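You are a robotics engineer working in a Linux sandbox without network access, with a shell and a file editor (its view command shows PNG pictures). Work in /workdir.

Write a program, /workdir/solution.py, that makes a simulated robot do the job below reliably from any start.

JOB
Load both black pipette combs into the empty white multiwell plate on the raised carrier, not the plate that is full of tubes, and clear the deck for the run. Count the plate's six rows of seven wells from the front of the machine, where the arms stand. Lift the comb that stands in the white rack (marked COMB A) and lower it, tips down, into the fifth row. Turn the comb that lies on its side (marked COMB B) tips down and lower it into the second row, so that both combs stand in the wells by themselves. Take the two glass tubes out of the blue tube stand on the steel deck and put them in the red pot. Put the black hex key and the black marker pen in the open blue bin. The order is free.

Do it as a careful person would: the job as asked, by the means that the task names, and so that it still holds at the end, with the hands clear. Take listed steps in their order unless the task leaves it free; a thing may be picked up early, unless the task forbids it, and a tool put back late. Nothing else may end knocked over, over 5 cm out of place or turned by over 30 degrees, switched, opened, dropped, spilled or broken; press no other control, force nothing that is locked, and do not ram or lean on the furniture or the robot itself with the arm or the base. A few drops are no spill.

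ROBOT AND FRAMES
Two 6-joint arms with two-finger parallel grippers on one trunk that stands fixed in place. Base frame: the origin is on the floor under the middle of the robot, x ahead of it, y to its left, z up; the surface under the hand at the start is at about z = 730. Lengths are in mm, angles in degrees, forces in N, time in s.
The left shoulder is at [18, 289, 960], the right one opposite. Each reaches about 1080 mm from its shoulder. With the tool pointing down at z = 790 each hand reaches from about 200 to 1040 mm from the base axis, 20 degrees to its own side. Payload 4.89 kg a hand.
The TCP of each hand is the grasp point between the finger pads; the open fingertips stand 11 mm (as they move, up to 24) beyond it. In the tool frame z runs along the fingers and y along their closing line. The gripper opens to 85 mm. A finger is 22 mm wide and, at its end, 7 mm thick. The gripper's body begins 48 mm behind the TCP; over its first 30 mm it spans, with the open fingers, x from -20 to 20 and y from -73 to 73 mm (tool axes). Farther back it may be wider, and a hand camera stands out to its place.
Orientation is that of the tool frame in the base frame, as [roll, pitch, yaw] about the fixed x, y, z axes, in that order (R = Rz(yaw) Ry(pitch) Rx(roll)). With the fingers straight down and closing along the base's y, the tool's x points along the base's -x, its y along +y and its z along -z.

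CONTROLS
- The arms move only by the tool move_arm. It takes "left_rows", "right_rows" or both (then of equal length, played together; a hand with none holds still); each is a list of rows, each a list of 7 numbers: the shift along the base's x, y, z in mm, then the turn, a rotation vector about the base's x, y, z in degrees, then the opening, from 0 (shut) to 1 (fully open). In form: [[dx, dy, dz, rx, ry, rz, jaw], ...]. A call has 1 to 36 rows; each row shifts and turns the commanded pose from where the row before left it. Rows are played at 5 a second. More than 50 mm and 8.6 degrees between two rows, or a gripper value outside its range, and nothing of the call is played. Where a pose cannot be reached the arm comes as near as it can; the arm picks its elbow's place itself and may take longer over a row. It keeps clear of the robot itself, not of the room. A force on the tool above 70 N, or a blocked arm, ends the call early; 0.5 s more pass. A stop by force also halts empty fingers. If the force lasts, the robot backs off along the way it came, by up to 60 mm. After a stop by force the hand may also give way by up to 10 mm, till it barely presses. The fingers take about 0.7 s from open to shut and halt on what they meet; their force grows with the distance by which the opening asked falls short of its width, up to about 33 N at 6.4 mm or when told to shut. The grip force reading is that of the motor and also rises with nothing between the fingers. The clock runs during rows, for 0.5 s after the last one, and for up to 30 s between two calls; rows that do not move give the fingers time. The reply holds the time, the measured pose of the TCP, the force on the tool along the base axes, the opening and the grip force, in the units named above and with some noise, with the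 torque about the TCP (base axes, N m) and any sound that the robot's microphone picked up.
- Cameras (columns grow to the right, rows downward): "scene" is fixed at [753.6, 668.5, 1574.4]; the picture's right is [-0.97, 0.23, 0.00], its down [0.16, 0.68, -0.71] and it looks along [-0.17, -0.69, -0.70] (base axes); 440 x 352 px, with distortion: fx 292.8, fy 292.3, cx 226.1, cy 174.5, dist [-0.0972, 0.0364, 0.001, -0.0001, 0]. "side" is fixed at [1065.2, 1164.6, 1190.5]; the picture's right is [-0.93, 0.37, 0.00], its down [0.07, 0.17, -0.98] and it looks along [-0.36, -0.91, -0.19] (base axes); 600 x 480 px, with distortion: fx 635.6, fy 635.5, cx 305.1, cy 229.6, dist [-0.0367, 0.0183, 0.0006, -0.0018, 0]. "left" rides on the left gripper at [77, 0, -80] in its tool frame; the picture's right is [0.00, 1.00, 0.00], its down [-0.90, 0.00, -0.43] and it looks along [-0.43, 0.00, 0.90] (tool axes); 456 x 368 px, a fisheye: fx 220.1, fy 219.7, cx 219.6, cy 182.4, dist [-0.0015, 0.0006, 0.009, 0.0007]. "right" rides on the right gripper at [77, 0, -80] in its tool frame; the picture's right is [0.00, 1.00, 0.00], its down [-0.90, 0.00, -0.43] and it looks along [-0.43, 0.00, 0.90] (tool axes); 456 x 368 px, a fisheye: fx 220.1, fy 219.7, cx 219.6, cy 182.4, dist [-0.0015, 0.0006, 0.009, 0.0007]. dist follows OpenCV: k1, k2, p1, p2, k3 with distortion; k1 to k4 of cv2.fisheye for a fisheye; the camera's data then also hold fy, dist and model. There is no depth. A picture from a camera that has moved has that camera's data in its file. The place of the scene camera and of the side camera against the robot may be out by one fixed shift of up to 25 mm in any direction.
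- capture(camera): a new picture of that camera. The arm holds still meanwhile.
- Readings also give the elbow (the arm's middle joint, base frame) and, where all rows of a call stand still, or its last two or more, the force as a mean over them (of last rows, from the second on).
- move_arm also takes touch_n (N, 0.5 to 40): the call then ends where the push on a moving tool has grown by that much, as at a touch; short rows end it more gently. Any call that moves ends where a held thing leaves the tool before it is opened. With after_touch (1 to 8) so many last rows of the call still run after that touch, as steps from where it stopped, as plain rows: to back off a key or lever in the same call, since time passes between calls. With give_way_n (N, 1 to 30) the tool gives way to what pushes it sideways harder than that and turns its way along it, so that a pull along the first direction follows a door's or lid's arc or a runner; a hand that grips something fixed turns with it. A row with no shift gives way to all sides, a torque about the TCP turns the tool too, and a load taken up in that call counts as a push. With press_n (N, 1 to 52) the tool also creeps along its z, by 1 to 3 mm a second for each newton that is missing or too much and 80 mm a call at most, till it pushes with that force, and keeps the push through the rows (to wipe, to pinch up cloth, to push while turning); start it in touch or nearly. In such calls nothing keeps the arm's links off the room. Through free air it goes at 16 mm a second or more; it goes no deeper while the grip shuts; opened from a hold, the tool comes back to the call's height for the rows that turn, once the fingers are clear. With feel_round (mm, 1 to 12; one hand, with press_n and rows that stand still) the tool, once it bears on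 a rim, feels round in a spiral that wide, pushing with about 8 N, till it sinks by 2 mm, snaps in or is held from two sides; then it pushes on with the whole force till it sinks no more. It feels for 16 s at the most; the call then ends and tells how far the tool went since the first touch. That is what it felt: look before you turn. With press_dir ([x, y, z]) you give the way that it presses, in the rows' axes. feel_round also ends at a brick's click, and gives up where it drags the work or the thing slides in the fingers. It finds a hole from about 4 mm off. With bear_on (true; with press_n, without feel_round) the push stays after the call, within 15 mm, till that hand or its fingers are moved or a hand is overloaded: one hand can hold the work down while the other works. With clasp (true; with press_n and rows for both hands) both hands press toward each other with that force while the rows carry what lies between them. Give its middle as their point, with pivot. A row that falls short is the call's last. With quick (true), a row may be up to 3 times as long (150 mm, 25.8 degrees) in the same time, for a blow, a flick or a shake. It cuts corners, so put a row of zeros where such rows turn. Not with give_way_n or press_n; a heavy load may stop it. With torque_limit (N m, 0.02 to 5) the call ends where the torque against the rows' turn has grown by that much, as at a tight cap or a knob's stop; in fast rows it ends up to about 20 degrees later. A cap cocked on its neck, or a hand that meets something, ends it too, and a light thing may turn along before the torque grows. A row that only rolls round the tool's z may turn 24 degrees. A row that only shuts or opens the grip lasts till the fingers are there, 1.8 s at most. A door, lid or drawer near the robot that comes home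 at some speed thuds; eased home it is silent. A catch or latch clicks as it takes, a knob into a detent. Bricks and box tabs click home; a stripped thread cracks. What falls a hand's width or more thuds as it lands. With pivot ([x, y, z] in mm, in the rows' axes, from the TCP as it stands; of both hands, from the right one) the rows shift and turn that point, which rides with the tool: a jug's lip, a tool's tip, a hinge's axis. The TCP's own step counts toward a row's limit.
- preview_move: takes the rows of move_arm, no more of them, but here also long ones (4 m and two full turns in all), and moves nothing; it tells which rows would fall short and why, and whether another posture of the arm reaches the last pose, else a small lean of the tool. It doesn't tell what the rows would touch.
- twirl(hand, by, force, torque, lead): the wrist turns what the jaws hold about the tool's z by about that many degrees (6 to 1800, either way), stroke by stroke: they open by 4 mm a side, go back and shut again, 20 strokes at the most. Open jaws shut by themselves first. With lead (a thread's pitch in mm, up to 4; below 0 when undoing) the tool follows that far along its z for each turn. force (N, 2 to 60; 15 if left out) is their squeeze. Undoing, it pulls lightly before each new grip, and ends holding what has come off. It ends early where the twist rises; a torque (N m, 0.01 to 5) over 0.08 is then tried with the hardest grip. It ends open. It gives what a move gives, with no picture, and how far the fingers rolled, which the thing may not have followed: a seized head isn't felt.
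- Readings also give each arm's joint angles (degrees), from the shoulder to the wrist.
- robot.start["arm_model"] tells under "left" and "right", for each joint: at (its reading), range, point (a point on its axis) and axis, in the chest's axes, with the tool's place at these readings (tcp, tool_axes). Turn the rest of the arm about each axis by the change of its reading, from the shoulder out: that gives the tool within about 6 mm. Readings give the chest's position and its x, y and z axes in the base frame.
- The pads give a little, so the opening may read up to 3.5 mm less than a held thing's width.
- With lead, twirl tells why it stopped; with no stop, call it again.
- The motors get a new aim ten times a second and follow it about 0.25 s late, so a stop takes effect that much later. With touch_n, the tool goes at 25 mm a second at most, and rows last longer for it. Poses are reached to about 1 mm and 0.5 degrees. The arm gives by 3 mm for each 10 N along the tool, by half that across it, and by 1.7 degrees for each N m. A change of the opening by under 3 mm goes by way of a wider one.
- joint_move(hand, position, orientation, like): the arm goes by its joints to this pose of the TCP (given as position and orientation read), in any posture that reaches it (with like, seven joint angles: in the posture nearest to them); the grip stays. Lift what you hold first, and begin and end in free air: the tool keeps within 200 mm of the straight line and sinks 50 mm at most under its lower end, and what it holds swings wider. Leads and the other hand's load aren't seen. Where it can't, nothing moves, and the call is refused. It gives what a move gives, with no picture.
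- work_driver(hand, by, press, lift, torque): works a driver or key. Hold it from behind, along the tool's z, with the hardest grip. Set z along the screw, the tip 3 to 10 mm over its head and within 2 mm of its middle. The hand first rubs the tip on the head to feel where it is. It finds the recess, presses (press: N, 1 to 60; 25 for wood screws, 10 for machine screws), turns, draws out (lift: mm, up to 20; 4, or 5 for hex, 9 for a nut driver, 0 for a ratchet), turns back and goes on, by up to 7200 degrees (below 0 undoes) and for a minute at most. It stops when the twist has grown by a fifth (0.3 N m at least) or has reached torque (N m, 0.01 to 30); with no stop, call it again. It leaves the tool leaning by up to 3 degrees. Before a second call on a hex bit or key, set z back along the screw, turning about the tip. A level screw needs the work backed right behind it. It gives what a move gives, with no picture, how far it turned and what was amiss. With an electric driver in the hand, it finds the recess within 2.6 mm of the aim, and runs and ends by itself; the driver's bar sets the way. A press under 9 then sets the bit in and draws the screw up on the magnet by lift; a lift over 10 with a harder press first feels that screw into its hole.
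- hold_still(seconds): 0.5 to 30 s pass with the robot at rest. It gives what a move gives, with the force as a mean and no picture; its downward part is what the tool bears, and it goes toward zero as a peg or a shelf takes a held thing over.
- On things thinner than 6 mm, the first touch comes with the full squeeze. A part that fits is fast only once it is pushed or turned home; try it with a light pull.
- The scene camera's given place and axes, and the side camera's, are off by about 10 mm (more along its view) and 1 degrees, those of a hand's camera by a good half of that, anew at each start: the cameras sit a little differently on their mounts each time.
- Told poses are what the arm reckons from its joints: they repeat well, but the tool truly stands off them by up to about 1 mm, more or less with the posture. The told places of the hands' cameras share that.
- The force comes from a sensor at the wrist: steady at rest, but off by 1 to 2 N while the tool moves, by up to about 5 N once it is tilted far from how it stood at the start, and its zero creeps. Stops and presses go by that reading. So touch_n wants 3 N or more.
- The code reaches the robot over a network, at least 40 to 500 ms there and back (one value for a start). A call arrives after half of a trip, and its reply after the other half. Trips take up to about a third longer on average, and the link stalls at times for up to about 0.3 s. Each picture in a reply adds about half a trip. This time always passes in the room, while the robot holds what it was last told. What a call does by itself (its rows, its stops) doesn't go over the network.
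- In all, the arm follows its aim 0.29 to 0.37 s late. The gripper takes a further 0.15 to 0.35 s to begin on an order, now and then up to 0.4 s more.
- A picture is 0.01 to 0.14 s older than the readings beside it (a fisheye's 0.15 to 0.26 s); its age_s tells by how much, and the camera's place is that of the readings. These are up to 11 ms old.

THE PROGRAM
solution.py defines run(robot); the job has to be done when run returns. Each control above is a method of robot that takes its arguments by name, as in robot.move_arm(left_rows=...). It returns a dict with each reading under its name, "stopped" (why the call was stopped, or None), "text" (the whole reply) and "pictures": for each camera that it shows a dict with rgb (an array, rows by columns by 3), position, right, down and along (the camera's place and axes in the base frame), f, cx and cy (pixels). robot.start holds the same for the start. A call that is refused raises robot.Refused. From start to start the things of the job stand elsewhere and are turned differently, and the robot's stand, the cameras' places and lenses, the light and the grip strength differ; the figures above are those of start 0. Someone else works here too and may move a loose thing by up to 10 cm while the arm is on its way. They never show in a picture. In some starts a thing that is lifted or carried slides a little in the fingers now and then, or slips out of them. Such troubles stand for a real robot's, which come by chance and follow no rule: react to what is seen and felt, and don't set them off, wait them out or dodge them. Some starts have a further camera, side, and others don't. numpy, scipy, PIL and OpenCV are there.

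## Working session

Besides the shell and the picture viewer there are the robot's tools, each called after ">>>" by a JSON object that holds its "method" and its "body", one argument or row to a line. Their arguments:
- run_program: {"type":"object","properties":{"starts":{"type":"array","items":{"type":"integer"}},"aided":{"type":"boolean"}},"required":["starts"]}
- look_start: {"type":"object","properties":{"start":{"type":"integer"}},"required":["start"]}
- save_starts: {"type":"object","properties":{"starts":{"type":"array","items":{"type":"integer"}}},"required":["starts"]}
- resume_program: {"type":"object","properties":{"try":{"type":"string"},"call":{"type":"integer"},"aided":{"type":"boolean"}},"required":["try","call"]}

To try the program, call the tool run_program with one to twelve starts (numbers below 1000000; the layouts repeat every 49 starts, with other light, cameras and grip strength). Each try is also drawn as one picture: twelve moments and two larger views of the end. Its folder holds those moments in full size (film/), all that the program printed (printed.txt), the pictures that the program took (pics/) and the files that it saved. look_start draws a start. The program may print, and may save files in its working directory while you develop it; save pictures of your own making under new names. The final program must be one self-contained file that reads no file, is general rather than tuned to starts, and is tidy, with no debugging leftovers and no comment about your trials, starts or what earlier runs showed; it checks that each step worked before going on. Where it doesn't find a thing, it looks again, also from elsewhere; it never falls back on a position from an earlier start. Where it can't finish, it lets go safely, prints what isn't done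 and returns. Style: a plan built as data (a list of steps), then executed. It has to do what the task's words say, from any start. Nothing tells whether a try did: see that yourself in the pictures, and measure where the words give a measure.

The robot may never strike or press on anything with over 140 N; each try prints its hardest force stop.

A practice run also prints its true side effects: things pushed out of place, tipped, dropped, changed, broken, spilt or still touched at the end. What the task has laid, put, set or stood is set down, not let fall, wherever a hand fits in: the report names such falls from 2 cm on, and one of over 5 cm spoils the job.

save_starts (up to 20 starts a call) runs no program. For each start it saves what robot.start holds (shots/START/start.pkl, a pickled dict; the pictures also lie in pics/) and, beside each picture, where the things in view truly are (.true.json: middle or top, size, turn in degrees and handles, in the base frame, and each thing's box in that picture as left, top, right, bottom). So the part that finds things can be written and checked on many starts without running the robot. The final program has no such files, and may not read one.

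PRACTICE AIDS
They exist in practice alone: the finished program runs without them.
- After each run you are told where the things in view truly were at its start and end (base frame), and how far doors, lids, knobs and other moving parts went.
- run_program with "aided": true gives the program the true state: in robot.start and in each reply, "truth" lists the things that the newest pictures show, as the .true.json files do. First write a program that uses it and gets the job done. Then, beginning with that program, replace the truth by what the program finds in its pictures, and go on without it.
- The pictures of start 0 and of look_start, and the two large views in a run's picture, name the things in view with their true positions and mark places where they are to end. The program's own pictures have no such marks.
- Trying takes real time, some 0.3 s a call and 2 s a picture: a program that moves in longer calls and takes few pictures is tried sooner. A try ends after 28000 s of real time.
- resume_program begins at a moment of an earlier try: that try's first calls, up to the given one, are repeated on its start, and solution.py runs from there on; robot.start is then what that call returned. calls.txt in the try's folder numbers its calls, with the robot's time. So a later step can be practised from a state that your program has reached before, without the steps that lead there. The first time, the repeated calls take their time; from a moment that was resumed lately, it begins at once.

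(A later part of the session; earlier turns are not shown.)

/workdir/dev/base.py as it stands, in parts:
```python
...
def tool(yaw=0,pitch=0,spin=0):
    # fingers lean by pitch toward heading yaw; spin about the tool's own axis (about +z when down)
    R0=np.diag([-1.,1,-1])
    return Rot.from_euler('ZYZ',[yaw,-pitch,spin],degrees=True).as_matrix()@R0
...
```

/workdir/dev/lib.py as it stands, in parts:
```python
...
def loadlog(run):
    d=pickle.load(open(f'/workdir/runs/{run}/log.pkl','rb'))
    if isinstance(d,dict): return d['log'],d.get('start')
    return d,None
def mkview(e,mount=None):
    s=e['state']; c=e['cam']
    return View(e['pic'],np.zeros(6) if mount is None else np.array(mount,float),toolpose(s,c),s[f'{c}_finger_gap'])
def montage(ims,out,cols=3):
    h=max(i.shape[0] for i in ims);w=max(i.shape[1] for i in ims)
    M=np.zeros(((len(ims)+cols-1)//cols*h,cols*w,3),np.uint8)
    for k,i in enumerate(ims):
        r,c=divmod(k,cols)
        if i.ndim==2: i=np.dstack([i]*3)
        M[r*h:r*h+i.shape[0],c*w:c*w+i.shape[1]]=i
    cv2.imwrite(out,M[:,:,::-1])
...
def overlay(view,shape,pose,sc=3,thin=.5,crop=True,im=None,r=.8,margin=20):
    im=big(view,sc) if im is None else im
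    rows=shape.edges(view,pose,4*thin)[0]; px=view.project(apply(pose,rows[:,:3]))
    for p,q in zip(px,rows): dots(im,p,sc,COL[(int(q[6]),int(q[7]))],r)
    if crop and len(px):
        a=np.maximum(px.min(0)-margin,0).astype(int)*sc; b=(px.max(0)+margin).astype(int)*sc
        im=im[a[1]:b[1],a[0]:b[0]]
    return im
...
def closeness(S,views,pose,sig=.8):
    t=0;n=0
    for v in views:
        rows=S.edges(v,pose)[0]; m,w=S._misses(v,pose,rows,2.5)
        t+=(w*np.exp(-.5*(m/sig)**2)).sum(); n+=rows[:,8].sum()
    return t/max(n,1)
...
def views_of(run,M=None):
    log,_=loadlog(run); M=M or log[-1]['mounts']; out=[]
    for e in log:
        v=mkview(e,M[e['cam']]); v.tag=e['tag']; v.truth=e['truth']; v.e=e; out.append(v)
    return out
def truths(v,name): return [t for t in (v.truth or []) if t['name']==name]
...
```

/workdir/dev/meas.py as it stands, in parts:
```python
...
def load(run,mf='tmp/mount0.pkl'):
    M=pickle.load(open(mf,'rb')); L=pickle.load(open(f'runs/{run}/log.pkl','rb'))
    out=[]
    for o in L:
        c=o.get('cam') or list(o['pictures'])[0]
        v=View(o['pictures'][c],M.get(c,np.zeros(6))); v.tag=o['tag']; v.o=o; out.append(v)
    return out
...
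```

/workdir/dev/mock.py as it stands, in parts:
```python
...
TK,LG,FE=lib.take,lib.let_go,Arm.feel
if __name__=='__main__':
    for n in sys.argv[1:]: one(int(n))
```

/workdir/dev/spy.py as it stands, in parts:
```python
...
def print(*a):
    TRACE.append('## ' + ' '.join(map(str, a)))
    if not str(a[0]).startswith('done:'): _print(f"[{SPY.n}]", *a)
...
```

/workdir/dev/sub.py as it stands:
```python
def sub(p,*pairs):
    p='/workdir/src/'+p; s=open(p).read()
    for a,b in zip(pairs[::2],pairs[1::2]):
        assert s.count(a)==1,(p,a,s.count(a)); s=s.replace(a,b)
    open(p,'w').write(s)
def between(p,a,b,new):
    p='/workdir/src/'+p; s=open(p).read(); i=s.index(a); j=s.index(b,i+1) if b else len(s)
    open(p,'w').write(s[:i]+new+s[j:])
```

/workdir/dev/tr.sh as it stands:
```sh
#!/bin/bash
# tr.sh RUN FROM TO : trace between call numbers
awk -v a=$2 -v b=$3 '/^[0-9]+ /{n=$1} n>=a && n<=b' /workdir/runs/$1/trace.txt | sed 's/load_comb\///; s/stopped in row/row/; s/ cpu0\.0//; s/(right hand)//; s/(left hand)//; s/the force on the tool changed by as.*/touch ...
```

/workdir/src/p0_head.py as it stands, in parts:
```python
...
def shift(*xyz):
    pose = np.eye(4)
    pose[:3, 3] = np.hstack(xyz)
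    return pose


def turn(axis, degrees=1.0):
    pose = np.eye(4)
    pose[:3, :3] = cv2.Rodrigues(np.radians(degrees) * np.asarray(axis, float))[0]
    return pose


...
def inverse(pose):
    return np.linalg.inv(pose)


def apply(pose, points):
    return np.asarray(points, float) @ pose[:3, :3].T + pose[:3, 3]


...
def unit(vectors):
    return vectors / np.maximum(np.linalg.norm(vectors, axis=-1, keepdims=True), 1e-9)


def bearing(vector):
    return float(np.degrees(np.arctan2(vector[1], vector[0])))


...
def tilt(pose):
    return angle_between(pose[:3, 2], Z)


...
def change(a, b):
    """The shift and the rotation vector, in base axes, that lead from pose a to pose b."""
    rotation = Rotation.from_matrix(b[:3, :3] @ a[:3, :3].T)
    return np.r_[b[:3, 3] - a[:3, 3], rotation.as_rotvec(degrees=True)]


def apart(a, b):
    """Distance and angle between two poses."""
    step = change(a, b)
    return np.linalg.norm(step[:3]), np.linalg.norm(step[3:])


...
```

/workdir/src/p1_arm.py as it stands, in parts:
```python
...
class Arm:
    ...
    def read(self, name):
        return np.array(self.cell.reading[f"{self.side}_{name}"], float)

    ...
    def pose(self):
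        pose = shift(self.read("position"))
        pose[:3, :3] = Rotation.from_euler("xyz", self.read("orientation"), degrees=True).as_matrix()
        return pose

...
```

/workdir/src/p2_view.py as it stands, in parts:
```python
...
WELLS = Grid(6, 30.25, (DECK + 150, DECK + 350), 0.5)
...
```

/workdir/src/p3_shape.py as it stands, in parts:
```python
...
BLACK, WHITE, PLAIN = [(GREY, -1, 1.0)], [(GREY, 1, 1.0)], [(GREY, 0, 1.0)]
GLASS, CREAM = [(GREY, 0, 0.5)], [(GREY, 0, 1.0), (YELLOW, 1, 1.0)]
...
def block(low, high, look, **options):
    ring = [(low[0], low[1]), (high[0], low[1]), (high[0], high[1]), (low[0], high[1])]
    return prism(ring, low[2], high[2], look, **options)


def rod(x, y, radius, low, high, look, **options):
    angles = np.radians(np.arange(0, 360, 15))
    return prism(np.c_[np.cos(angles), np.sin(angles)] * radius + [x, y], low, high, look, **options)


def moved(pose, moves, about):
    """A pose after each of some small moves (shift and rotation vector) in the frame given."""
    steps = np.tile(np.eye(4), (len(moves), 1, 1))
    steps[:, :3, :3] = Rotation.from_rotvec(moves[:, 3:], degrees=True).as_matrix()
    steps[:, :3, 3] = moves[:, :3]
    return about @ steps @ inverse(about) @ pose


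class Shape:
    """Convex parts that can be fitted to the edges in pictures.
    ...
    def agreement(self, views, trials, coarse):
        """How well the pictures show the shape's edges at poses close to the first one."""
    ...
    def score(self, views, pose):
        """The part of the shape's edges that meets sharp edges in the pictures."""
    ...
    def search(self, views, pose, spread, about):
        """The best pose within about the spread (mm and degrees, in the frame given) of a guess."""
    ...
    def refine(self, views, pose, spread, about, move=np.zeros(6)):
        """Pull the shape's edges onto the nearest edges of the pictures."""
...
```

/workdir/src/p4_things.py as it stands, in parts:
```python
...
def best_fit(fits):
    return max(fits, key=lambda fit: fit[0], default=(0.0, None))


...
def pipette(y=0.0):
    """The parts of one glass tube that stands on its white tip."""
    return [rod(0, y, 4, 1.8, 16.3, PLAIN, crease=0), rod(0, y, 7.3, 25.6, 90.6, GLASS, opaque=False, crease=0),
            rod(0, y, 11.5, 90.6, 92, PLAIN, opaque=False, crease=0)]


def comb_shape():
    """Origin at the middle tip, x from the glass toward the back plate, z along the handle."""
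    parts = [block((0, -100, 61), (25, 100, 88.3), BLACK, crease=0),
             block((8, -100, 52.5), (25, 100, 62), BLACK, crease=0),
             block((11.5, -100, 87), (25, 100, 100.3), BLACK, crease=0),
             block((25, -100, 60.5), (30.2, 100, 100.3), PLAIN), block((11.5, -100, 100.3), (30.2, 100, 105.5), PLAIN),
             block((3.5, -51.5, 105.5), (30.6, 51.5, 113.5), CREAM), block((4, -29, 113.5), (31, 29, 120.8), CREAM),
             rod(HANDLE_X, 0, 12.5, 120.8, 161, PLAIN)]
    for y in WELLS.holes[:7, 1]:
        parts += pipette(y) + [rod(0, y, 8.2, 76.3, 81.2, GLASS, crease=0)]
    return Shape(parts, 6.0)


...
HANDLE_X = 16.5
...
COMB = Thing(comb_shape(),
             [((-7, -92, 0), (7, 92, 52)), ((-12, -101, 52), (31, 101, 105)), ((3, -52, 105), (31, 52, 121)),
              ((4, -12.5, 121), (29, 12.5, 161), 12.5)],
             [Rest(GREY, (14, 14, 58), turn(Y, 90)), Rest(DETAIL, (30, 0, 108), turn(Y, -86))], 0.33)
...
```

```bash
cd /workdir && dev/tr.sh 018_start5 183 205 170 ; cat > tmp/v1.py <<'E'
import sys; sys.path.insert(0,'dev')
from lib import *
V=views_of('018_start5')
v=V[61]; mine=v.tool@v.e['held']['left'][1]
t=min(truths(v,'pipette comb'),key=lambda t:np.linalg.norm(np.array(t['centre'])-mine[:3,3])); print(t)
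T=shift(t['centre'])@turn(Z,0)@turn(Y,-t['tilt'])@shift(-10,0,-80.5)
about=v.tool.copy()
T2=COMB.shape.refine([v],T,np.array([1,1,1,.5,.5,.5]),about)
print(COMB.shape.score([v],mine),COMB.shape.score([v],T),COMB.shape.score([v],T2))
print(inverse(v.tool)@mine); print(inverse(v.tool)@T2)
montage([overlay(v,COMB.shape,p,2,crop=False) for p in (mine,T2)],'tmp/a.png',2)
E
python3 tmp/v1.py
```

```text
183 t490 l attempt/take_lying/take/grip/stay n3 -> [864.9 152.6 755.8] F[0.3 0.3 -0.1] T[-0.24 -0.35 0.08] gap25.0 g41.6
      note: comb B None
184 t498 l attempt/take_lying/carry n36 -> [806.4 106.3 991.5] F[2.0 -3.6 -4.7] T[0.12 0.24 0.53] gap25.0 g41.5
185 PIC54 left attempt/seat/measure_held_comb
        score 0.43
        score 0.43
        score 0.44
      measure_held_comb: [803.4 105.5 846.8] yaw37.1 z[0.029 0.011 1.0] ERR[0.8 -0.6 -1.0] tyaw-53.0 tilt4/1.8 dyaw0.1 H[5.7 4.0 -0.7] cpu1.1
186 t503 l attempt/seat/travel n12 -> [778.8 118.4 1241.1] F[1.5 -3.6 -3.7] T[0.03 0.31 0.49] gap25.0 g41.8
187 t507 l attempt/seat/travel n16 -> [833.8 -183.1 1181.2] F[2.2 -3.4 -2.3] T[0.16 0.49 0.39] gap25.0 g42.3
188 PIC55 left attempt/seat/measure_held_comb
        score 0.42
        score 0.42
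        score 0.41
      measure_held_comb: [834.5 -182.6 1031.1] yaw-3.3 z[0.004 -0.01 1.0] ERR[0.8 -2.1 -0.4] tyaw-93.0 tilt7/0.6 dyaw-0.3 H[7.5 -2.0 -0.9] cpu1.1
189 t510 l attempt/seat/line n6 -> [834.8 -182.7 1171.6] F[1.9 -2.8 -2.9] T[0.12 0.4 0.33] gap25.0 g42.1
190 PIC56 left attempt/seat/measure_held_comb
        score 0.43
        score 0.44
        score 0.43
      measure_held_comb: [838.3 -183.4 1021.3] yaw-1.5 z[-0.011 0.006 1.0] ERR[2.4 -1.1 -1.1] tyaw-90.0 tilt7/0.7 dyaw-1.5 H[9.3 -0.9 -0.5] cpu1.1
191 t513 l attempt/seat/line n5 -> [834.3 -183.4 1171.8] F[1.9 -2.9 -2.7] T[0.13 0.44 0.36] gap25.0 g41.7
192 PIC57 left attempt/seat/measure_held_comb
        score 0.44
        score 0.41
        score 0.39
      measure_held_comb: [836.0 -183.2 1021.7] yaw-0.0 z[0.001 0.001 1.0] ERR[2.1 -1.2 -0.8] tyaw-89.0 tilt6/0.1 dyaw-1.0 H[8.7 -1.1 -1.3] cpu1.1
193 t516 l attempt/seat/line n5 -> [833.2 -183.9 1171.9] F[1.7 -2.9 -3.5] T[0.12 0.34 0.36] gap25.0 g42.0
194 t521 l attempt/seat/feel n27 -> [832.9 -183.3 1122.9] F[1.9 -2.5 -1.5] T[0.04 0.39 0.29] gap24.3 g42.0 STOP row 22 : touch
195 t524 l attempt/seat/line n11 -> [834.5 -183.4 1171.6] F[2.0 -3.5 -3.7] T[0.13 0.3 0.45] gap24.3 g41.7
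196 PIC58 left attempt/seat/measure_held_comb
        score 0.44
        score 0.44
        score 0.42
      measure_held_comb: [835.2 -182.3 1021.5] yaw-0.6 z[0.012 -0.004 1.0] ERR[2.1 -0.8 -1.1] tyaw-89.0 tilt6/0.7 dyaw-1.6 H[9.3 -1.1 -0.7] cpu1.1
197 t527 l attempt/seat/line n5 -> [833.5 -184.0 1171.5] F[2.2 -3.1 -2.7] T[0.1 0.45 0.39] gap24.3 g42.0
198 t532 l attempt/seat/feel n27 -> [832.8 -183.5 1123.0] F[2.1 -2.8 -1.4] T[0.07 0.39 0.38] gap24.3 g41.7 STOP row 23 : touch
199 t535 l attempt/seat/line n11 -> [833.7 -183.6 1170.4] F[1.8 -3.3 -2.8] T[0.12 0.41 0.42] gap24.3 g41.8
200 PIC59 left attempt/seat/measure_held_comb
        score 0.40
        score 0.40
        score 0.40
      measure_held_comb: [832.6 -181.5 1019.8] yaw-3.3 z[0.045 -0.008 0.999] ERR[4.2 -0.7 -0.3] tyaw-93.0 tilt6/2.6 dyaw-0.4 H[12.3 -1.6 -1.1] cpu1.0
201 t538 l attempt/seat/line n6 -> [832.8 -184.7 1172.3] F[2.6 -4.0 -2.6] T[0.09 0.49 0.55] gap24.3 g41.9
202 PIC60 left attempt/seat/measure_held_comb
        score 0.40
        score 0.39
        score 0.40
      measure_held_comb: [837.8 -183.2 1021.7] yaw-0.6 z[0.006 -0.002 1.0] ERR[4.3 -0.5 -0.8] tyaw-91.0 tilt8/0.4 dyaw0.4 H[13.1 -0.7 -0.4] cpu0.9
203 t541 l attempt/seat/line n5 -> [832.1 -184.3 1172.4] F[2.1 -3.9 -2.9] T[0.12 0.4 0.51] gap24.3 g41.2
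204 t544 l attempt/seat/feel n27 -> [832.4 -184.9 1149.6] F[2.0 -3.8 -1.7] T[0.1 0.43 0.56] gap24.3 g42.0 STOP row 12 : touch
205 t546 l attempt/seat/line n7 -> [831.9 -184.4 1171.2] F[1.5 -3.2 -3.6] T[0.1 0.31 0.4] gap24.3 g42.2
{'name': 'pipette comb', 'centre': [844.0, -183.0, 1102.0], 'size': [202.0, 43.0, 161.0], 'yaw': -90.0, 'tilt': 9, 'foot_top_z': [1018.0, 1185.0], 'handles': [[841.0, -183.0, 1161.0]]}
0.4033966122763191 0.3189749427854197 0.44962961550745745
[[ -0.18  -0.06  -0.98 146.57]
 [ -0.18   0.98  -0.03   4.17]
 [  0.97   0.17  -0.19  34.59]
 [  0.     0.     0.     1.  ]]
[[ -0.33  -0.06  -0.94 145.7 ]
 [ -0.18   0.98   0.     2.74]
 [  0.93   0.17  -0.34  42.8 ]
 [  0.     0.     0.     1.  ]]
```

View /workdir/tmp/a.png

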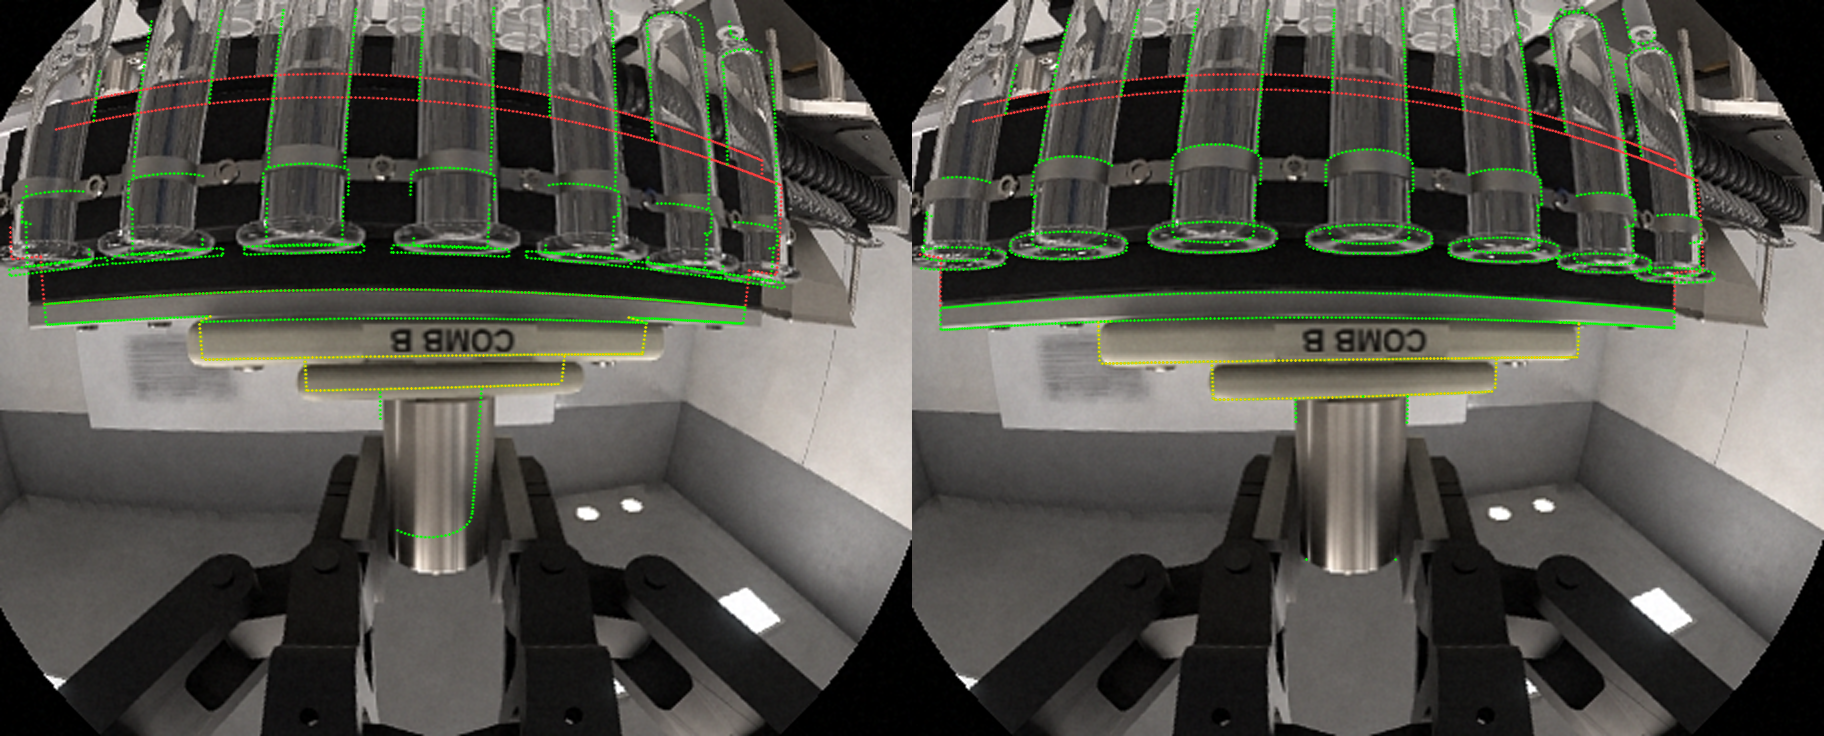

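```bash
cd /workdir && cat > dev/heldset.py <<'E'
from lib import *
def ref_pose(v,mine):
    T=truths(v,'pipette comb')
    if not T: return None
    t=min(T,key=lambda t:np.linalg.norm(np.array(t['centre'])-apply(mine,(10,0,80))))
    if np.linalg.norm(np.array(t['centre'])-apply(mine,(10,0,80)))>30: return None
    def res(m):
        P=moved(mine,m[None],mine)[0]
        return np.r_[apply(P,(10,0,80.5))-t['centre'],apply(P,(16.5,0,140))-t['handles'][0],(bearing(P[:3,1])-t['yaw']+90)%180-90,.7*(tilt(P)-t['tilt']),.01*m]
    P=moved(mine,least_squares(res,np.full(6,.1)).x[None],mine)[0]
    return P
def build():
    out=[]
    for r in sorted(glob.glob('/workdir/runs/0*')):
        run=os.path.basename(r)
        if int(run[:3])<12 or not os.path.exists(r+'/log.pkl'): continue
        try: V=views_of(run)
        except Exception as e: continue
        first={}
        for k,v in enumerate(V):
            h=v.e['held'].get(v.e['cam'])
            if 'measure_held' not in v.tag: 
                first={}; continue
            mine=v.tool@h[1]; first.setdefault(h[0],h[1])
            P=ref_pose(v,mine)
            if P is None: continue
            R=COMB.shape.refine([v],P,np.array([.7,.7,.7,.5,.5,.5]),P@shift(10,0,110))
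            R=COMB.shape.refine([v],R,np.array([.7,.7,.7,.5,.5,.5]),P@shift(10,0,110))
            e=dict(v.e); e['mount']=V[-1].e['mounts'][e['cam']]
            out.append(dict(run=run,k=k,e=e,name=h[0],first=first[h[0]],prev=h[1],true=inverse(v.tool)@P,ref=inverse(v.tool)@R))
    return out
if __name__=='__main__':
    S=build(); pickle.dump(S,open('/workdir/tmp/heldset.pkl','wb')); last=None
    for s in S:
        key=(s['run'],s['name'],s['first'].tobytes())
        if key==last: continue
        last=key
        v=mkview(s['e'],s['e']['mount']); F,R=s['first'],s['ref']
        a,b=apply(R,[(16.5,0,125),(16.5,0,160)])
        print(s['run'],s['k'],s['name'],f"score {COMB.shape.score([v],v.tool@R):.2f} axis y {a[1]:.1f} {b[1]:.1f} | from first: handle",(apply(R,(16.5,0,145))-apply(F,(16.5,0,145))).round(1),'rot',change(F,R)[3:].round(1),'tip ref-true',(R[:3,3]-s['true'][:3,3]).round(1))
    print(len(S))
E
python3 dev/heldset.py
```

```text
012_start0 40 comb A score 0.49 axis y 0.1 0.2 | from first: handle [-0.2  0.3  0.4] rot [-0.1 -0.2 -0.1] tip ref-true [-1.  -0.7 -0.4]
013_start1 40 comb A score 0.51 axis y 0.5 0.6 | from first: handle [2.5 0.9 1.7] rot [-0.2 -1.5 -0.5] tip ref-true [ 0.4 -0.9  0.2]
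013_start2 41 comb A score 0.50 axis y 0.4 0.7 | from first: handle [ 0.4  0.9 -0.1] rot [ 0.2 -0.5 -0.2] tip ref-true [-0.1  0.3  0.7]
013_start2 51 comb B score 0.36 axis y 0.2 0.2 | from first: handle [ 0.6 -0.  -0.4] rot [-0.   1.6  0.1] tip ref-true [ 0.6  0.4 -0.3]
013_start4 42 comb A score 0.46 axis y 0.4 0.3 | from first: handle [0.2 0.4 0.5] rot [-0.1 -0.2 -0. ] tip ref-true [0.  1.1 0.5]
013_start4 50 comb B score 0.44 axis y 0.2 0.1 | from first: handle [ 0.3  0.7 -0.8] rot [-0.1  0.6  0.2] tip ref-true [ 0.7 -0.3 -0.2]
013_start6 42 comb A score 0.51 axis y 0.2 0.1 | from first: handle [-0.7  0.4  1.2] rot [-0.1  0.5  0.2] tip ref-true [ 0.8  0.3 -0.5]
013_start6 50 comb B score 0.41 axis y -0.3 -0.3 | from first: handle [ 0.   0.2 -0.8] rot [-0.4  1.2 -0.2] tip ref-true [ 0.6 -0.3 -0.4]
013_start7 46 comb B score 0.48 axis y 0.1 -0.0 | from first: handle [ 0.2 -0.6  0.3] rot [-0.1  2.  -0. ] tip ref-true [-0.   0.3 -0.4]
013_start8 41 comb A score 0.56 axis y 0.5 0.5 | from first: handle [14.9  0.4 15.1] rot [ 0.1 -0.4  0. ] tip ref-true [0.6 0.4 0.5]
013_start8 49 comb B score 0.47 axis y 0.2 0.2 | from first: handle [ 0.6  0.4 -0.2] rot [-0.4  2.1 -0.1] tip ref-true [-0.3  0.6  0.6]
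018_start1 46 comb A score 0.49 axis y 0.8 0.8 | from first: handle [ 0.3  0.5 -0.3] rot [-0.  -0.5 -0.2] tip ref-true [ 0.5 -0.   0.2]
018_start1 57 comb B score 0.42 axis y 0.1 0.0 | from first: handle [ 0.3  0.6 -0.4] rot [-0.2  1.2  0. ] tip ref-true [0.5 0.6 0.5]
018_start2 64 comb A score 0.51 axis y 0.2 0.2 | from first: handle [0.5 0.4 0.5] rot [-0.  -0.3 -0.1] tip ref-true [0.1 0.1 0.2]
018_start2 72 comb B score 0.36 axis y -0.2 -0.2 | from first: handle [ 0.6 -0.4 -0.7] rot [-0.4  1.9 -0.3] tip ref-true [ 0.3 -1.  -0.9]
018_start5 46 comb A score 0.53 axis y 0.5 0.7 | from first: handle [0.4 0.8 0.9] rot [-0.1 -0.3 -0.1] tip ref-true [ 0.2 -0.1  0.7]
018_start5 54 comb B score 0.46 axis y -0.3 -0.3 | from first: handle [ 2.2 -0.6 -2.3] rot [ 1.4 -4.3  0.5] tip ref-true [ 1.  -1.7 -0.3]
018_start7 66 comb A score 0.55 axis y 0.7 0.9 | from first: handle [ 0.3  0.7 -0.2] rot [ 0.1 -0.6 -0.2] tip ref-true [-0.  -0.4  0.7]
018_start7 74 comb B score 0.45 axis y 0.3 0.3 | from first: handle [ 0.1  0.  -0.6] rot [ 0.1  1.3 -0.1] tip ref-true [-0.3  0.4 -0.6]
70
```

```bash
cd /workdir && cat > dev/heldtest.py <<'E'
from lib import *
S=pickle.load(open('/workdir/tmp/heldset.pkl','rb'))
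def pinched(pose):
    """frame on handle axis, and pose put between the pads"""
    along=unit(pose[:3,2]*[1,0,1]); mid=apply(pose,(HANDLE_X,0,145))
    about=shift(mid*[1,0,1]); about[:3,:3]=np.c_[np.cross(Y,along),Y,along]
    spin=bearing(about[:3,:3].T@pose[:3,0])
    return about, about@turn(Z,spin)@shift(-HANDLE_X,0,-145)
def fit_new(view,held,shape=None,N=6):
    shape=shape or COMB.shape
    about,guess=(view.tool@p for p in pinched(held))
    moves=np.array([(x,0,z,0,sw,sp) for x in(0,-3,3,-6,6) for z in(0,3,6,*range(-3,-25,-3)) for sw in sorted(range(-15,16,3),key=abs) for sp in(0,-5,5)],float)
    trials=moved(guess,moves,about)
    val=shape.agreement([view],trials,.4)
    starts=[0]
    for k in np.argsort(-val):
        if len(starts)<N and (np.abs(moves[starts]-moves[k])/[3,1,3,1,3,5]).sum(1).min()>2.5: starts.append(k)
    fits=[]
    for k in starts:
        p=shape.search([view],trials[k],[2,.4,2,.3,2,3],about)
        fits.append((shape.score([view],p),p))
    return fits
def fit_old(view,held):
    tool=view.tool; guess,about=tool@held,tool.copy()
    about[:3,0]=unit(np.cross(tool[:3,1],guess[:3,2])); about[:3,2]=np.cross(about[:3,0],tool[:3,1])
    poses=[COMB.shape.search([view],guess,w*np.array([3,2,4,1.5,5,3]),about) for w in(.5,1,2)]
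    return [(COMB.shape.score([view],p),p) for p in poses]
def bench(fit,step=3,seeds=(0,1,2),verbose=True):
    E=[]
    for s in S[::step]:
        v=mkview(s['e'],s['e']['mount'])
        for seed in seeds:
            r=np.random.default_rng(seed*1000+s['k']); about,g=pinched(s['ref'])
            m=np.zeros(6) if seed==0 else np.r_[r.uniform(-4,4),0,r.uniform(-3,18),0,r.uniform(-11,11),r.uniform(-5,5)]
            prior=s['first'] if seed==0 else moved(g,m[None],about)[0]
            t=time.time(); fits=fit(v,prior); sc,p=best_fit(fits); p=inverse(v.tool)@p
            tips=[(0,-85,0),(0,85,0)]
            e=np.linalg.norm(apply(p,tips)-apply(s['ref'],tips),axis=1).max(); a=apart(p,s['ref'])[1]
            wrong=max([f[0] for f in fits if apart(inverse(v.tool)@f[1],s['ref'])[1]>3 or apart(inverse(v.tool)@f[1],s['ref'])[0]>4],default=0)
            E.append((e,a,sc,wrong,time.time()-t))
            if verbose and (e>2.5 or a>2): print(s['run'],s['k'],s['name'],seed,f'tip{e:.1f} ang{a:.1f} sc{sc:.2f}',m.round(0))
    E=np.array(E); print('n',len(E),'bad',((E[:,0]>2.5)|(E[:,1]>2)).sum(),'median',np.median(E,0),'min score',E[:,2].min().round(2),'max wrong',E[:,3].max().round(2),'min margin',(E[:,2]-E[:,3]).min().round(2))
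if __name__=='__main__':
    bench(globals()[sys.argv[1]])
E
(python3 dev/heldtest.py fit_old > tmp/o1.txt &) ; python3 dev/heldtest.py fit_new; sleep 3; cat tmp/o1.txt | tail -22
```

```text
013_start2 51 comb B 0 tip3.0 ang1.9 sc0.38 [0. 0. 0. 0. 0. 0.]
013_start2 51 comb B 1 tip2.7 ang1.7 sc0.39 [ 2.  0.  1.  0. -7. -3.]
013_start2 51 comb B 2 tip3.3 ang2.2 sc0.38 [ 1.  0.  3.  0. -4. -2.]
013_start4 50 comb B 0 tip2.7 ang1.9 sc0.47 [0. 0. 0. 0. 0. 0.]
013_start6 50 comb B 0 tip3.1 ang2.2 sc0.44 [0. 0. 0. 0. 0. 0.]
013_start6 50 comb B 1 tip3.3 ang2.5 sc0.44 [-0.  0.  3.  0. 11. -4.]
013_start6 50 comb B 2 tip3.0 ang2.0 sc0.43 [  3.   0.  17.   0. -10.  -5.]
018_start1 57 comb B 0 tip2.8 ang1.9 sc0.44 [0. 0. 0. 0. 0. 0.]
018_start1 57 comb B 1 tip2.9 ang1.7 sc0.44 [-1.  0.  7.  0. -4. -3.]
018_start2 72 comb B 0 tip3.1 ang2.4 sc0.38 [0. 0. 0. 0. 0. 0.]
018_start2 72 comb B 1 tip3.1 ang2.4 sc0.38 [ 0.  0. 11.  0.  9. -1.]
018_start2 72 comb B 2 tip3.2 ang2.3 sc0.38 [-2.  0. 11.  0.  2. -1.]
018_start5 69 comb B 0 tip8.1 ang6.7 sc0.41 [0. 0. 0. 0. 0. 0.]
018_start7 76 comb B 0 tip3.3 ang2.4 sc0.49 [0. 0. 0. 0. 0. 0.]
n 72 bad 14 median [1.01 0.6  0.47 0.37 1.65] min score 0.38 max wrong 0.5 min margin 0.0
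013_start2 51 comb B 0 tip3.7 ang2.4 sc0.38 [0. 0. 0. 0. 0. 0.]
013_start2 51 comb B 1 tip3.6 ang2.4 sc0.38 [ 2.  0.  1.  0. -7. -3.]
013_start2 51 comb B 2 tip2.6 ang1.7 sc0.39 [ 1.  0.  3.  0. -4. -2.]
013_start4 50 comb B 0 tip2.7 ang1.9 sc0.47 [0. 0. 0. 0. 0. 0.]
013_start4 50 comb B 1 tip3.2 ang2.3 sc0.46 [-0.  0.  3.  0. 11. -4.]
013_start4 50 comb B 2 tip3.1 ang2.3 sc0.46 [  3.   0.  17.   0. -10.  -5.]
013_start6 50 comb B 1 tip2.9 ang2.1 sc0.44 [-0.  0.  3.  0. 11. -4.]
013_start6 50 comb B 2 tip2.9 ang2.2 sc0.44 [  3.   0.  17.   0. -10.  -5.]
018_start1 57 comb B 0 tip2.9 ang1.9 sc0.44 [0. 0. 0. 0. 0. 0.]
018_start1 57 comb B 1 tip3.3 ang2.3 sc0.44 [-1.  0.  7.  0. -4. -3.]
018_start1 57 comb B 2 tip3.1 ang2.3 sc0.44 [ 4.  0.  4.  0. -6. -0.]
018_start2 72 comb B 0 tip3.0 ang2.2 sc0.38 [0. 0. 0. 0. 0. 0.]
018_start2 72 comb B 1 tip3.2 ang2.3 sc0.38 [ 0.  0. 11.  0.  9. -1.]
018_start5 54 comb B 0 tip7.6 ang5.9 sc0.44 [0. 0. 0. 0. 0. 0.]
018_start5 57 comb B 0 tip23.0 ang9.3 sc0.41 [0. 0. 0. 0. 0. 0.]
018_start5 63 comb B 0 tip9.2 ang7.0 sc0.41 [0. 0. 0. 0. 0. 0.]
018_start5 66 comb B 0 tip6.4 ang6.7 sc0.44 [0. 0. 0. 0. 0. 0.]
018_start5 69 comb B 0 tip5.9 ang6.2 sc0.43 [0. 0. 0. 0. 0. 0.]
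018_start5 69 comb B 1 tip72.2 ang20.5 sc0.22 [ 4.  0. 16.  0. -8. -3.]
018_start7 76 comb B 0 tip4.1 ang2.8 sc0.49 [0. 0. 0. 0. 0. 0.]
018_start7 76 comb B 1 tip4.1 ang2.8 sc0.49 [-1.  0.  2.  0.  8.  0.]
n 72 bad 21 median [0.74 0.54 0.47 0.   0.87] min score 0.22 max wrong 0.49 min margin 0.0
```

```bash
cd /workdir && cat > tmp/v1.py <<'E'
import sys; sys.path.insert(0,'dev')
from heldtest import *
ims=[]
for run,k in (('018_start2',72),('013_start6',50),('018_start5',46),('018_start7',76)):
    s=[s for s in S if s['run']==run and s['k']==k][0]; v=mkview(s['e'],s['e']['mount'])
    im=overlay(v,COMB.shape,v.tool@s['ref'],2,crop=False,r=.6,thin=1)
    ims.append(im[:520])
montage(ims,'tmp/a.png',2)
E
python3 tmp/v1.py
```

```text
(no output)
```

View /workdir/tmp/a.png

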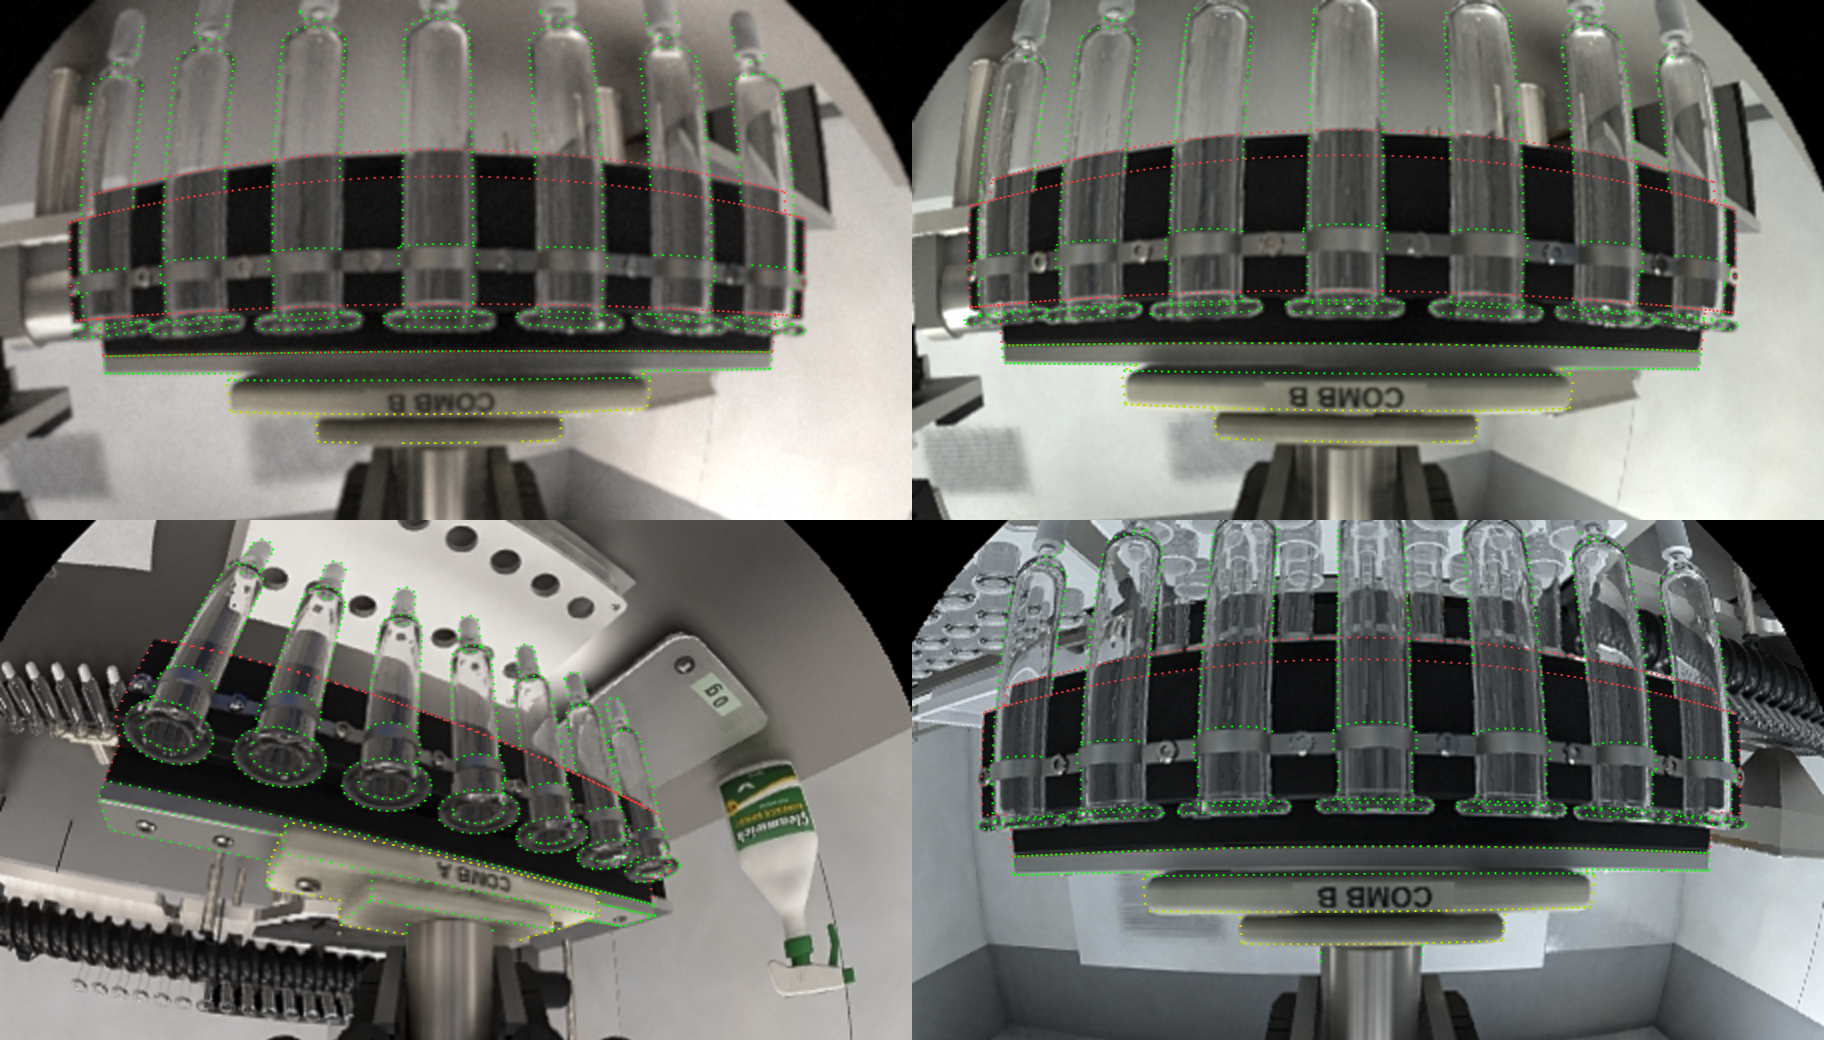

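```bash
cd /workdir && cat > tmp/tune_held.py <<'E'
import sys; sys.path.insert(0,'dev')
from heldtest import *
P0=dict(br=8.2,b0=76.3,b1=81.2,fr=11.5,f0=90.6,f1=92,gr=7.3,g0=25.6,tr=4,t0=1.8,t1=16.3,c1x=3.5,c1y=51.5,c1z=105.5,c2z=113.5,c2x=4,c2y=29,c3z=120.8,k1x=0,k1a=61,k1b=88.3,k2x=8,k2a=52.5,k3x=11.5,pz=100.3,w=100)
def make(br,b0,b1,fr,f0,f1,gr,g0,tr,t0,t1,c1x,c1y,c1z,c2z,c2x,c2y,c3z,k1x,k1a,k1b,k2x,k2a,k3x,pz,w):
    parts=[block((k1x,-w,k1a),(25,w,k1b),BLACK,crease=0),block((k2x,-w,k2a),(25,w,62),BLACK,crease=0),block((k3x,-w,87),(25,w,pz),BLACK,crease=0),
     block((25,-w,60.5),(30.2,w,pz),PLAIN),block((k3x,-w,pz),(30.2,w,c1z),PLAIN),block((c1x,-c1y,c1z),(30.6,c1y,c2z),CREAM),block((c2x,-c2y,c2z),(31,c2y,c3z),CREAM),rod(HANDLE_X,0,12.5,c3z,161,PLAIN)]
    for y in WELLS.holes[:7,1]:
        parts+=[rod(0,y,tr,t0,t1,PLAIN,crease=0),rod(0,y,gr,g0,f0,GLASS,opaque=False,crease=0),rod(0,y,fr,f0,f1,PLAIN,opaque=False,crease=0),rod(0,y,br,b0,b1,GLASS,crease=0)]
    return Shape(parts,6.)
if __name__=='__main__':
    seen=set(); G=[]
    for s in S:
        key=(s['run'],s['name'],s['first'].tobytes())
        if key in seen: continue
        seen.add(key); v=mkview(s['e'],s['e']['mount']); G.append([v,v.tool@s['true'],None])
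    P=dict(P0)
    def cost(P):
        sh=make(**P); return np.mean([closeness(sh,[g[0]],g[2],.8) for g in G])
    for st in (.8,.5,.3,.3):
        sh=make(**P)
        for g in G: g[2]=sh.refine([g[0]],g[1],np.array([.4,.5,.5,.25,.12,.3]),g[1]@shift(12,0,110))
        best=cost(P)
        for k in P:
            for d in (st,-st):
                ok=False
                while True:
                    Q=dict(P); Q[k]=round(P[k]+d,2); c=cost(Q)
                    if c>best+3e-4 and abs(Q[k]-P0[k])<2.5: best,P,ok=c,Q,True
                    else: break
                if ok: break
        print(st,round(best,3),{k:P[k] for k in P if P[k]!=P0[k]},flush=True)
    pickle.dump(P,open('tmp/heldP.pkl','wb'))
E
python3 tmp/tune_held.py
```

```text
0.8 0.411 {'f0': 89.8, 't0': 3.4, 't1': 17.1, 'c1x': 5.1, 'c2x': 3.2, 'k1b': 89.9, 'k2x': 9.6}
0.5 0.425 {'b0': 76.8, 'f0': 90.3, 't0': 3.4, 't1': 17.1, 'c1x': 5.1, 'c2z': 114.0, 'c2x': 2.7, 'k1b': 89.9, 'k2x': 9.6}
0.3 0.428 {'b0': 76.8, 'f0': 90.3, 't0': 3.4, 't1': 17.1, 'c1x': 5.1, 'c1z': 105.2, 'c2z': 114.0, 'c2x': 2.7, 'k1b': 89.9, 'k2x': 9.6}
0.3 0.428 {'b0': 76.8, 'f0': 90.3, 't0': 3.4, 't1': 17.1, 'c1x': 5.1, 'c1z': 105.2, 'c2z': 114.0, 'c2x': 2.7, 'k1b': 89.9, 'k2x': 9.6}
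```

```bash
cd /workdir && cat > tmp/t2.py <<'E'
import sys; sys.path.insert(0,'dev'); sys.path.insert(0,'tmp')
from tune_held import *
P=pickle.load(open('tmp/heldP.pkl','rb'))
def strip(sh,a,b,x=-.5): return Shape(sh.parts+[block((x,-100,a),(0.5,100,b),WHITE,crease=0)],6.)
def noblack(sh):
    sh=Shape([p for p in sh.parts],6.); return sh
variants={'old':COMB.shape,'tuned':make(**P),'tuned+strip':strip(make(**P),76.8,81.2),'band':make(**{**P0,'b0':76.8,'b1':81.8}),'band2':make(**{**P0,'b0':77.2,'b1':82.2,'f0':90.3}),'band2strip':strip(make(**{**P0,'b0':77.2,'b1':82.2,'f0':90.3}),77.2,82.2)}
Vs=[(s,mkview(s['e'],s['e']['mount'])) for s in S[::2]]
for n,sh in variants.items():
    out={'comb A':[],'comb B':[]}
    for s,v in Vs:
        about,g=(v.tool@p for p in pinched(s['ref']))
        p=sh.search([v],g,[2,.4,2,.3,2,3],about); t=v.tool@s['true']
        d=inverse(t)@p; out[s['name']].append(np.r_[d[:3,3],change(np.eye(4),d)[3:],10*sh.score([v],p)])
    for k in out: print(f'{n:12}',k,np.mean(out[k],0),'sd',np.std(out[k],0))
E
python3 tmp/t2.py
```

```text
old          comb A [-0.11  0.35 -0.24  0.1  -0.01  0.01  5.1 ] sd [0.49 0.6  0.52 0.18 0.2  0.19 0.24]
old          comb B [-1.29 -0.02 -0.19 -0.03  0.96  0.01  4.57] sd [1.37 0.81 0.53 0.29 0.96 0.23 0.32]
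tuned        comb A [-0.18  0.32 -0.3   0.06  0.07 -0.    5.06] sd [0.5  0.57 0.51 0.17 0.19 0.15 0.28]
tuned        comb B [-0.2  -0.01 -0.5  -0.03  0.03 -0.08  4.79] sd [0.79 0.79 0.33 0.29 0.28 0.24 0.31]
tuned+strip  comb A [-0.18  0.32 -0.3   0.06  0.07 -0.    5.05] sd [0.5  0.57 0.51 0.17 0.19 0.15 0.29]
tuned+strip  comb B [-0.13 -0.01 -0.53 -0.03 -0.04 -0.09  4.89] sd [0.83 0.79 0.33 0.29 0.32 0.24 0.32]
band         comb A [-0.12  0.35 -0.24  0.1  -0.01  0.01  5.08] sd [0.5  0.6  0.51 0.18 0.2  0.19 0.24]
band         comb B [-0.93 -0.   -0.29 -0.02  0.64  0.01  4.49] sd [1.52 0.79 0.57 0.28 1.13 0.24 0.3 ]
band2        comb A [-0.13  0.34 -0.26  0.08  0.03 -0.    5.05] sd [0.5  0.59 0.52 0.18 0.2  0.18 0.23]
band2        comb B [-0.46  0.01 -0.4  -0.02  0.26 -0.03  4.48] sd [1.06 0.79 0.49 0.29 0.85 0.27 0.31]
band2strip   comb A [-0.12  0.35 -0.26  0.09  0.02  0.01  5.02] sd [0.5  0.59 0.52 0.18 0.21 0.18 0.23]
band2strip   comb B [ 0.17 -0.01 -0.57 -0.02 -0.24  0.02  4.5 ] sd [0.92 0.8  0.32 0.29 0.57 0.24 0.31]
```

```bash
cd /workdir && cp -r src tmp/src_c5 && python3 - <<'E'
exec(open('dev/sub.py').read())
sub('p4_things.py',
'rod(0, y, 4, 1.8, 16.3, PLAIN, crease=0), rod(0, y, 7.3, 25.6, 90.6, GLASS','rod(0, y, 4, 3.4, 17.1, PLAIN, crease=0), rod(0, y, 7.3, 25.6, 90.3, GLASS',
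'rod(0, y, 11.5, 90.6, 92,','rod(0, y, 11.5, 90.3, 92,',
'(25, 100, 88.3)','(25, 100, 89.9)','block((8, -100, 52.5)','block((9.6, -100, 52.5)',
'(30.2, 100, 105.5)','(30.2, 100, 105.2)',
'block((3.5, -51.5, 105.5), (30.6, 51.5, 113.5), CREAM), block((4, -29, 113.5)','block((5.1, -51.5, 105.2), (30.6, 51.5, 114), CREAM), block((2.7, -29, 114)',
'8.2, 76.3, 81.2','8.2, 76.8, 81.2')
E
python3 dev/heldset.py | tail -1; sed -i 's/^    bench(globals()\[sys.argv\[1\]\])/    bench(globals()[sys.argv[1]],step=int(sys.argv[2]))/' dev/heldtest.py; python3 dev/heldtest.py fit_new 2
```

```text
70
013_start8 49 comb B 0 tip2.9 ang2.2 sc0.49 [0. 0. 0. 0. 0. 0.]
013_start8 49 comb B 1 tip2.9 ang2.1 sc0.50 [-2.  0.  8.  0.  6.  2.]
018_start1 57 comb B 0 tip4.4 ang2.9 sc0.45 [0. 0. 0. 0. 0. 0.]
n 105 bad 3 median [0.44 0.34 0.5  0.36 1.62] min score 0.41 max wrong 0.48 min margin 0.0
```

```bash
cd /workdir && cat > tmp/t3.py <<'E'
import sys; sys.path.insert(0,'dev')
from heldtest import *
import heldtest
def fit2(view,held,shape=None):
    shape=shape or COMB.shape
    fits=fit_new(view,held,shape,5); sc,p=best_fit(fits)
    about,_=(view.tool@q for q in pinched(inverse(view.tool)@p))
    about=about@shift(0,0,-50)
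    for sw in (-3,-1.5,1.5,3):
        q=shape.refine([view],p,np.array([2,.4,2,.3,2,3]),about,np.array([0,0,0,0,sw,0.])); fits.append((shape.score([view],q),q))
    return fits
sh=Shape(COMB.shape.parts+[block((-.5,-100,76.8),(0.5,100,81.2),WHITE,crease=0)],6.)
bench(fit2 if sys.argv[1]=='a' else lambda v,h:fit_new(v,h,sh),2,(0,1,3))
E
(python3 tmp/t3.py a > tmp/o1.txt &); python3 tmp/t3.py b; sleep 20; cat tmp/o1.txt
```

```text
n 105 bad 0 median [0.35 0.25 0.5  0.31 1.78] min score 0.43 max wrong 0.46 min margin 0.02
013_start8 49 comb B 0 tip2.6 ang2.0 sc0.50 [0. 0. 0. 0. 0. 0.]
013_start8 49 comb B 1 tip2.6 ang2.0 sc0.50 [-2.  0.  8.  0.  6.  2.]
013_start8 49 comb B 3 tip2.5 ang1.8 sc0.50 [ 4.  0. 14.  0.  1.  2.]
018_start2 72 comb B 1 tip3.3 ang2.3 sc0.41 [ 0.  0. 11.  0.  9. -1.]
n 105 bad 4 median [0.27 0.21 0.5  0.36 1.92] min score 0.41 max wrong 0.49 min margin 0.0
```

```bash
cd /workdir && cat > tmp/t4.py <<'E'
import sys; sys.path.insert(0,'dev'); sys.path.insert(0,'tmp')
from tune_held import *
old=make(**P0); new=COMB.shape; sh=Shape(COMB.shape.parts+[block((-.5,-100,76.8),(0.5,100,81.2),WHITE,crease=0)],6.)
R={}
for run in ('018_start1','018_start2','018_start5','018_start7'):
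    V=views_of(run)
    for k,v in enumerate(V[:-1]):
        if not any(w in v.tag for w in('stands_in_row','take_standing','take_lying','load_comb/locate')) : continue
        for n in('comb A','comb B'):
            a,b=v.e['poses'].get(n),V[k+1].e['poses'].get(n)
            if b is None and V[k+1].e['held']:
                b=a if any(h[0]==n for h in V[k+1].e['held'].values()) else None
            elif b is None or (a is not None and np.allclose(a,b)): continue
            if b is None: continue
            sc=[s.score([v],s.refine([v],b,np.array([1.5,1.5,1.5,1,1,1]),b@shift(10,0,80))) for s in(old,new,sh)]
            R.setdefault(v.tag.split('/')[2],[]).append(sc)
for k,x in R.items(): print(k,len(x),np.mean(x,0),np.min(x,0))
E
python3 tmp/t4.py
```

```text
locate 12 [0.5  0.5  0.51] [0.41 0.42 0.43]
take_standing 4 [0.52 0.52 0.52] [0.51 0.51 0.51]
stands_in_row 8 [0.5  0.49 0.49] [0.45 0.45 0.44]
take_lying 8 [0.29 0.3  0.3 ] [0.07 0.07 0.06]
```

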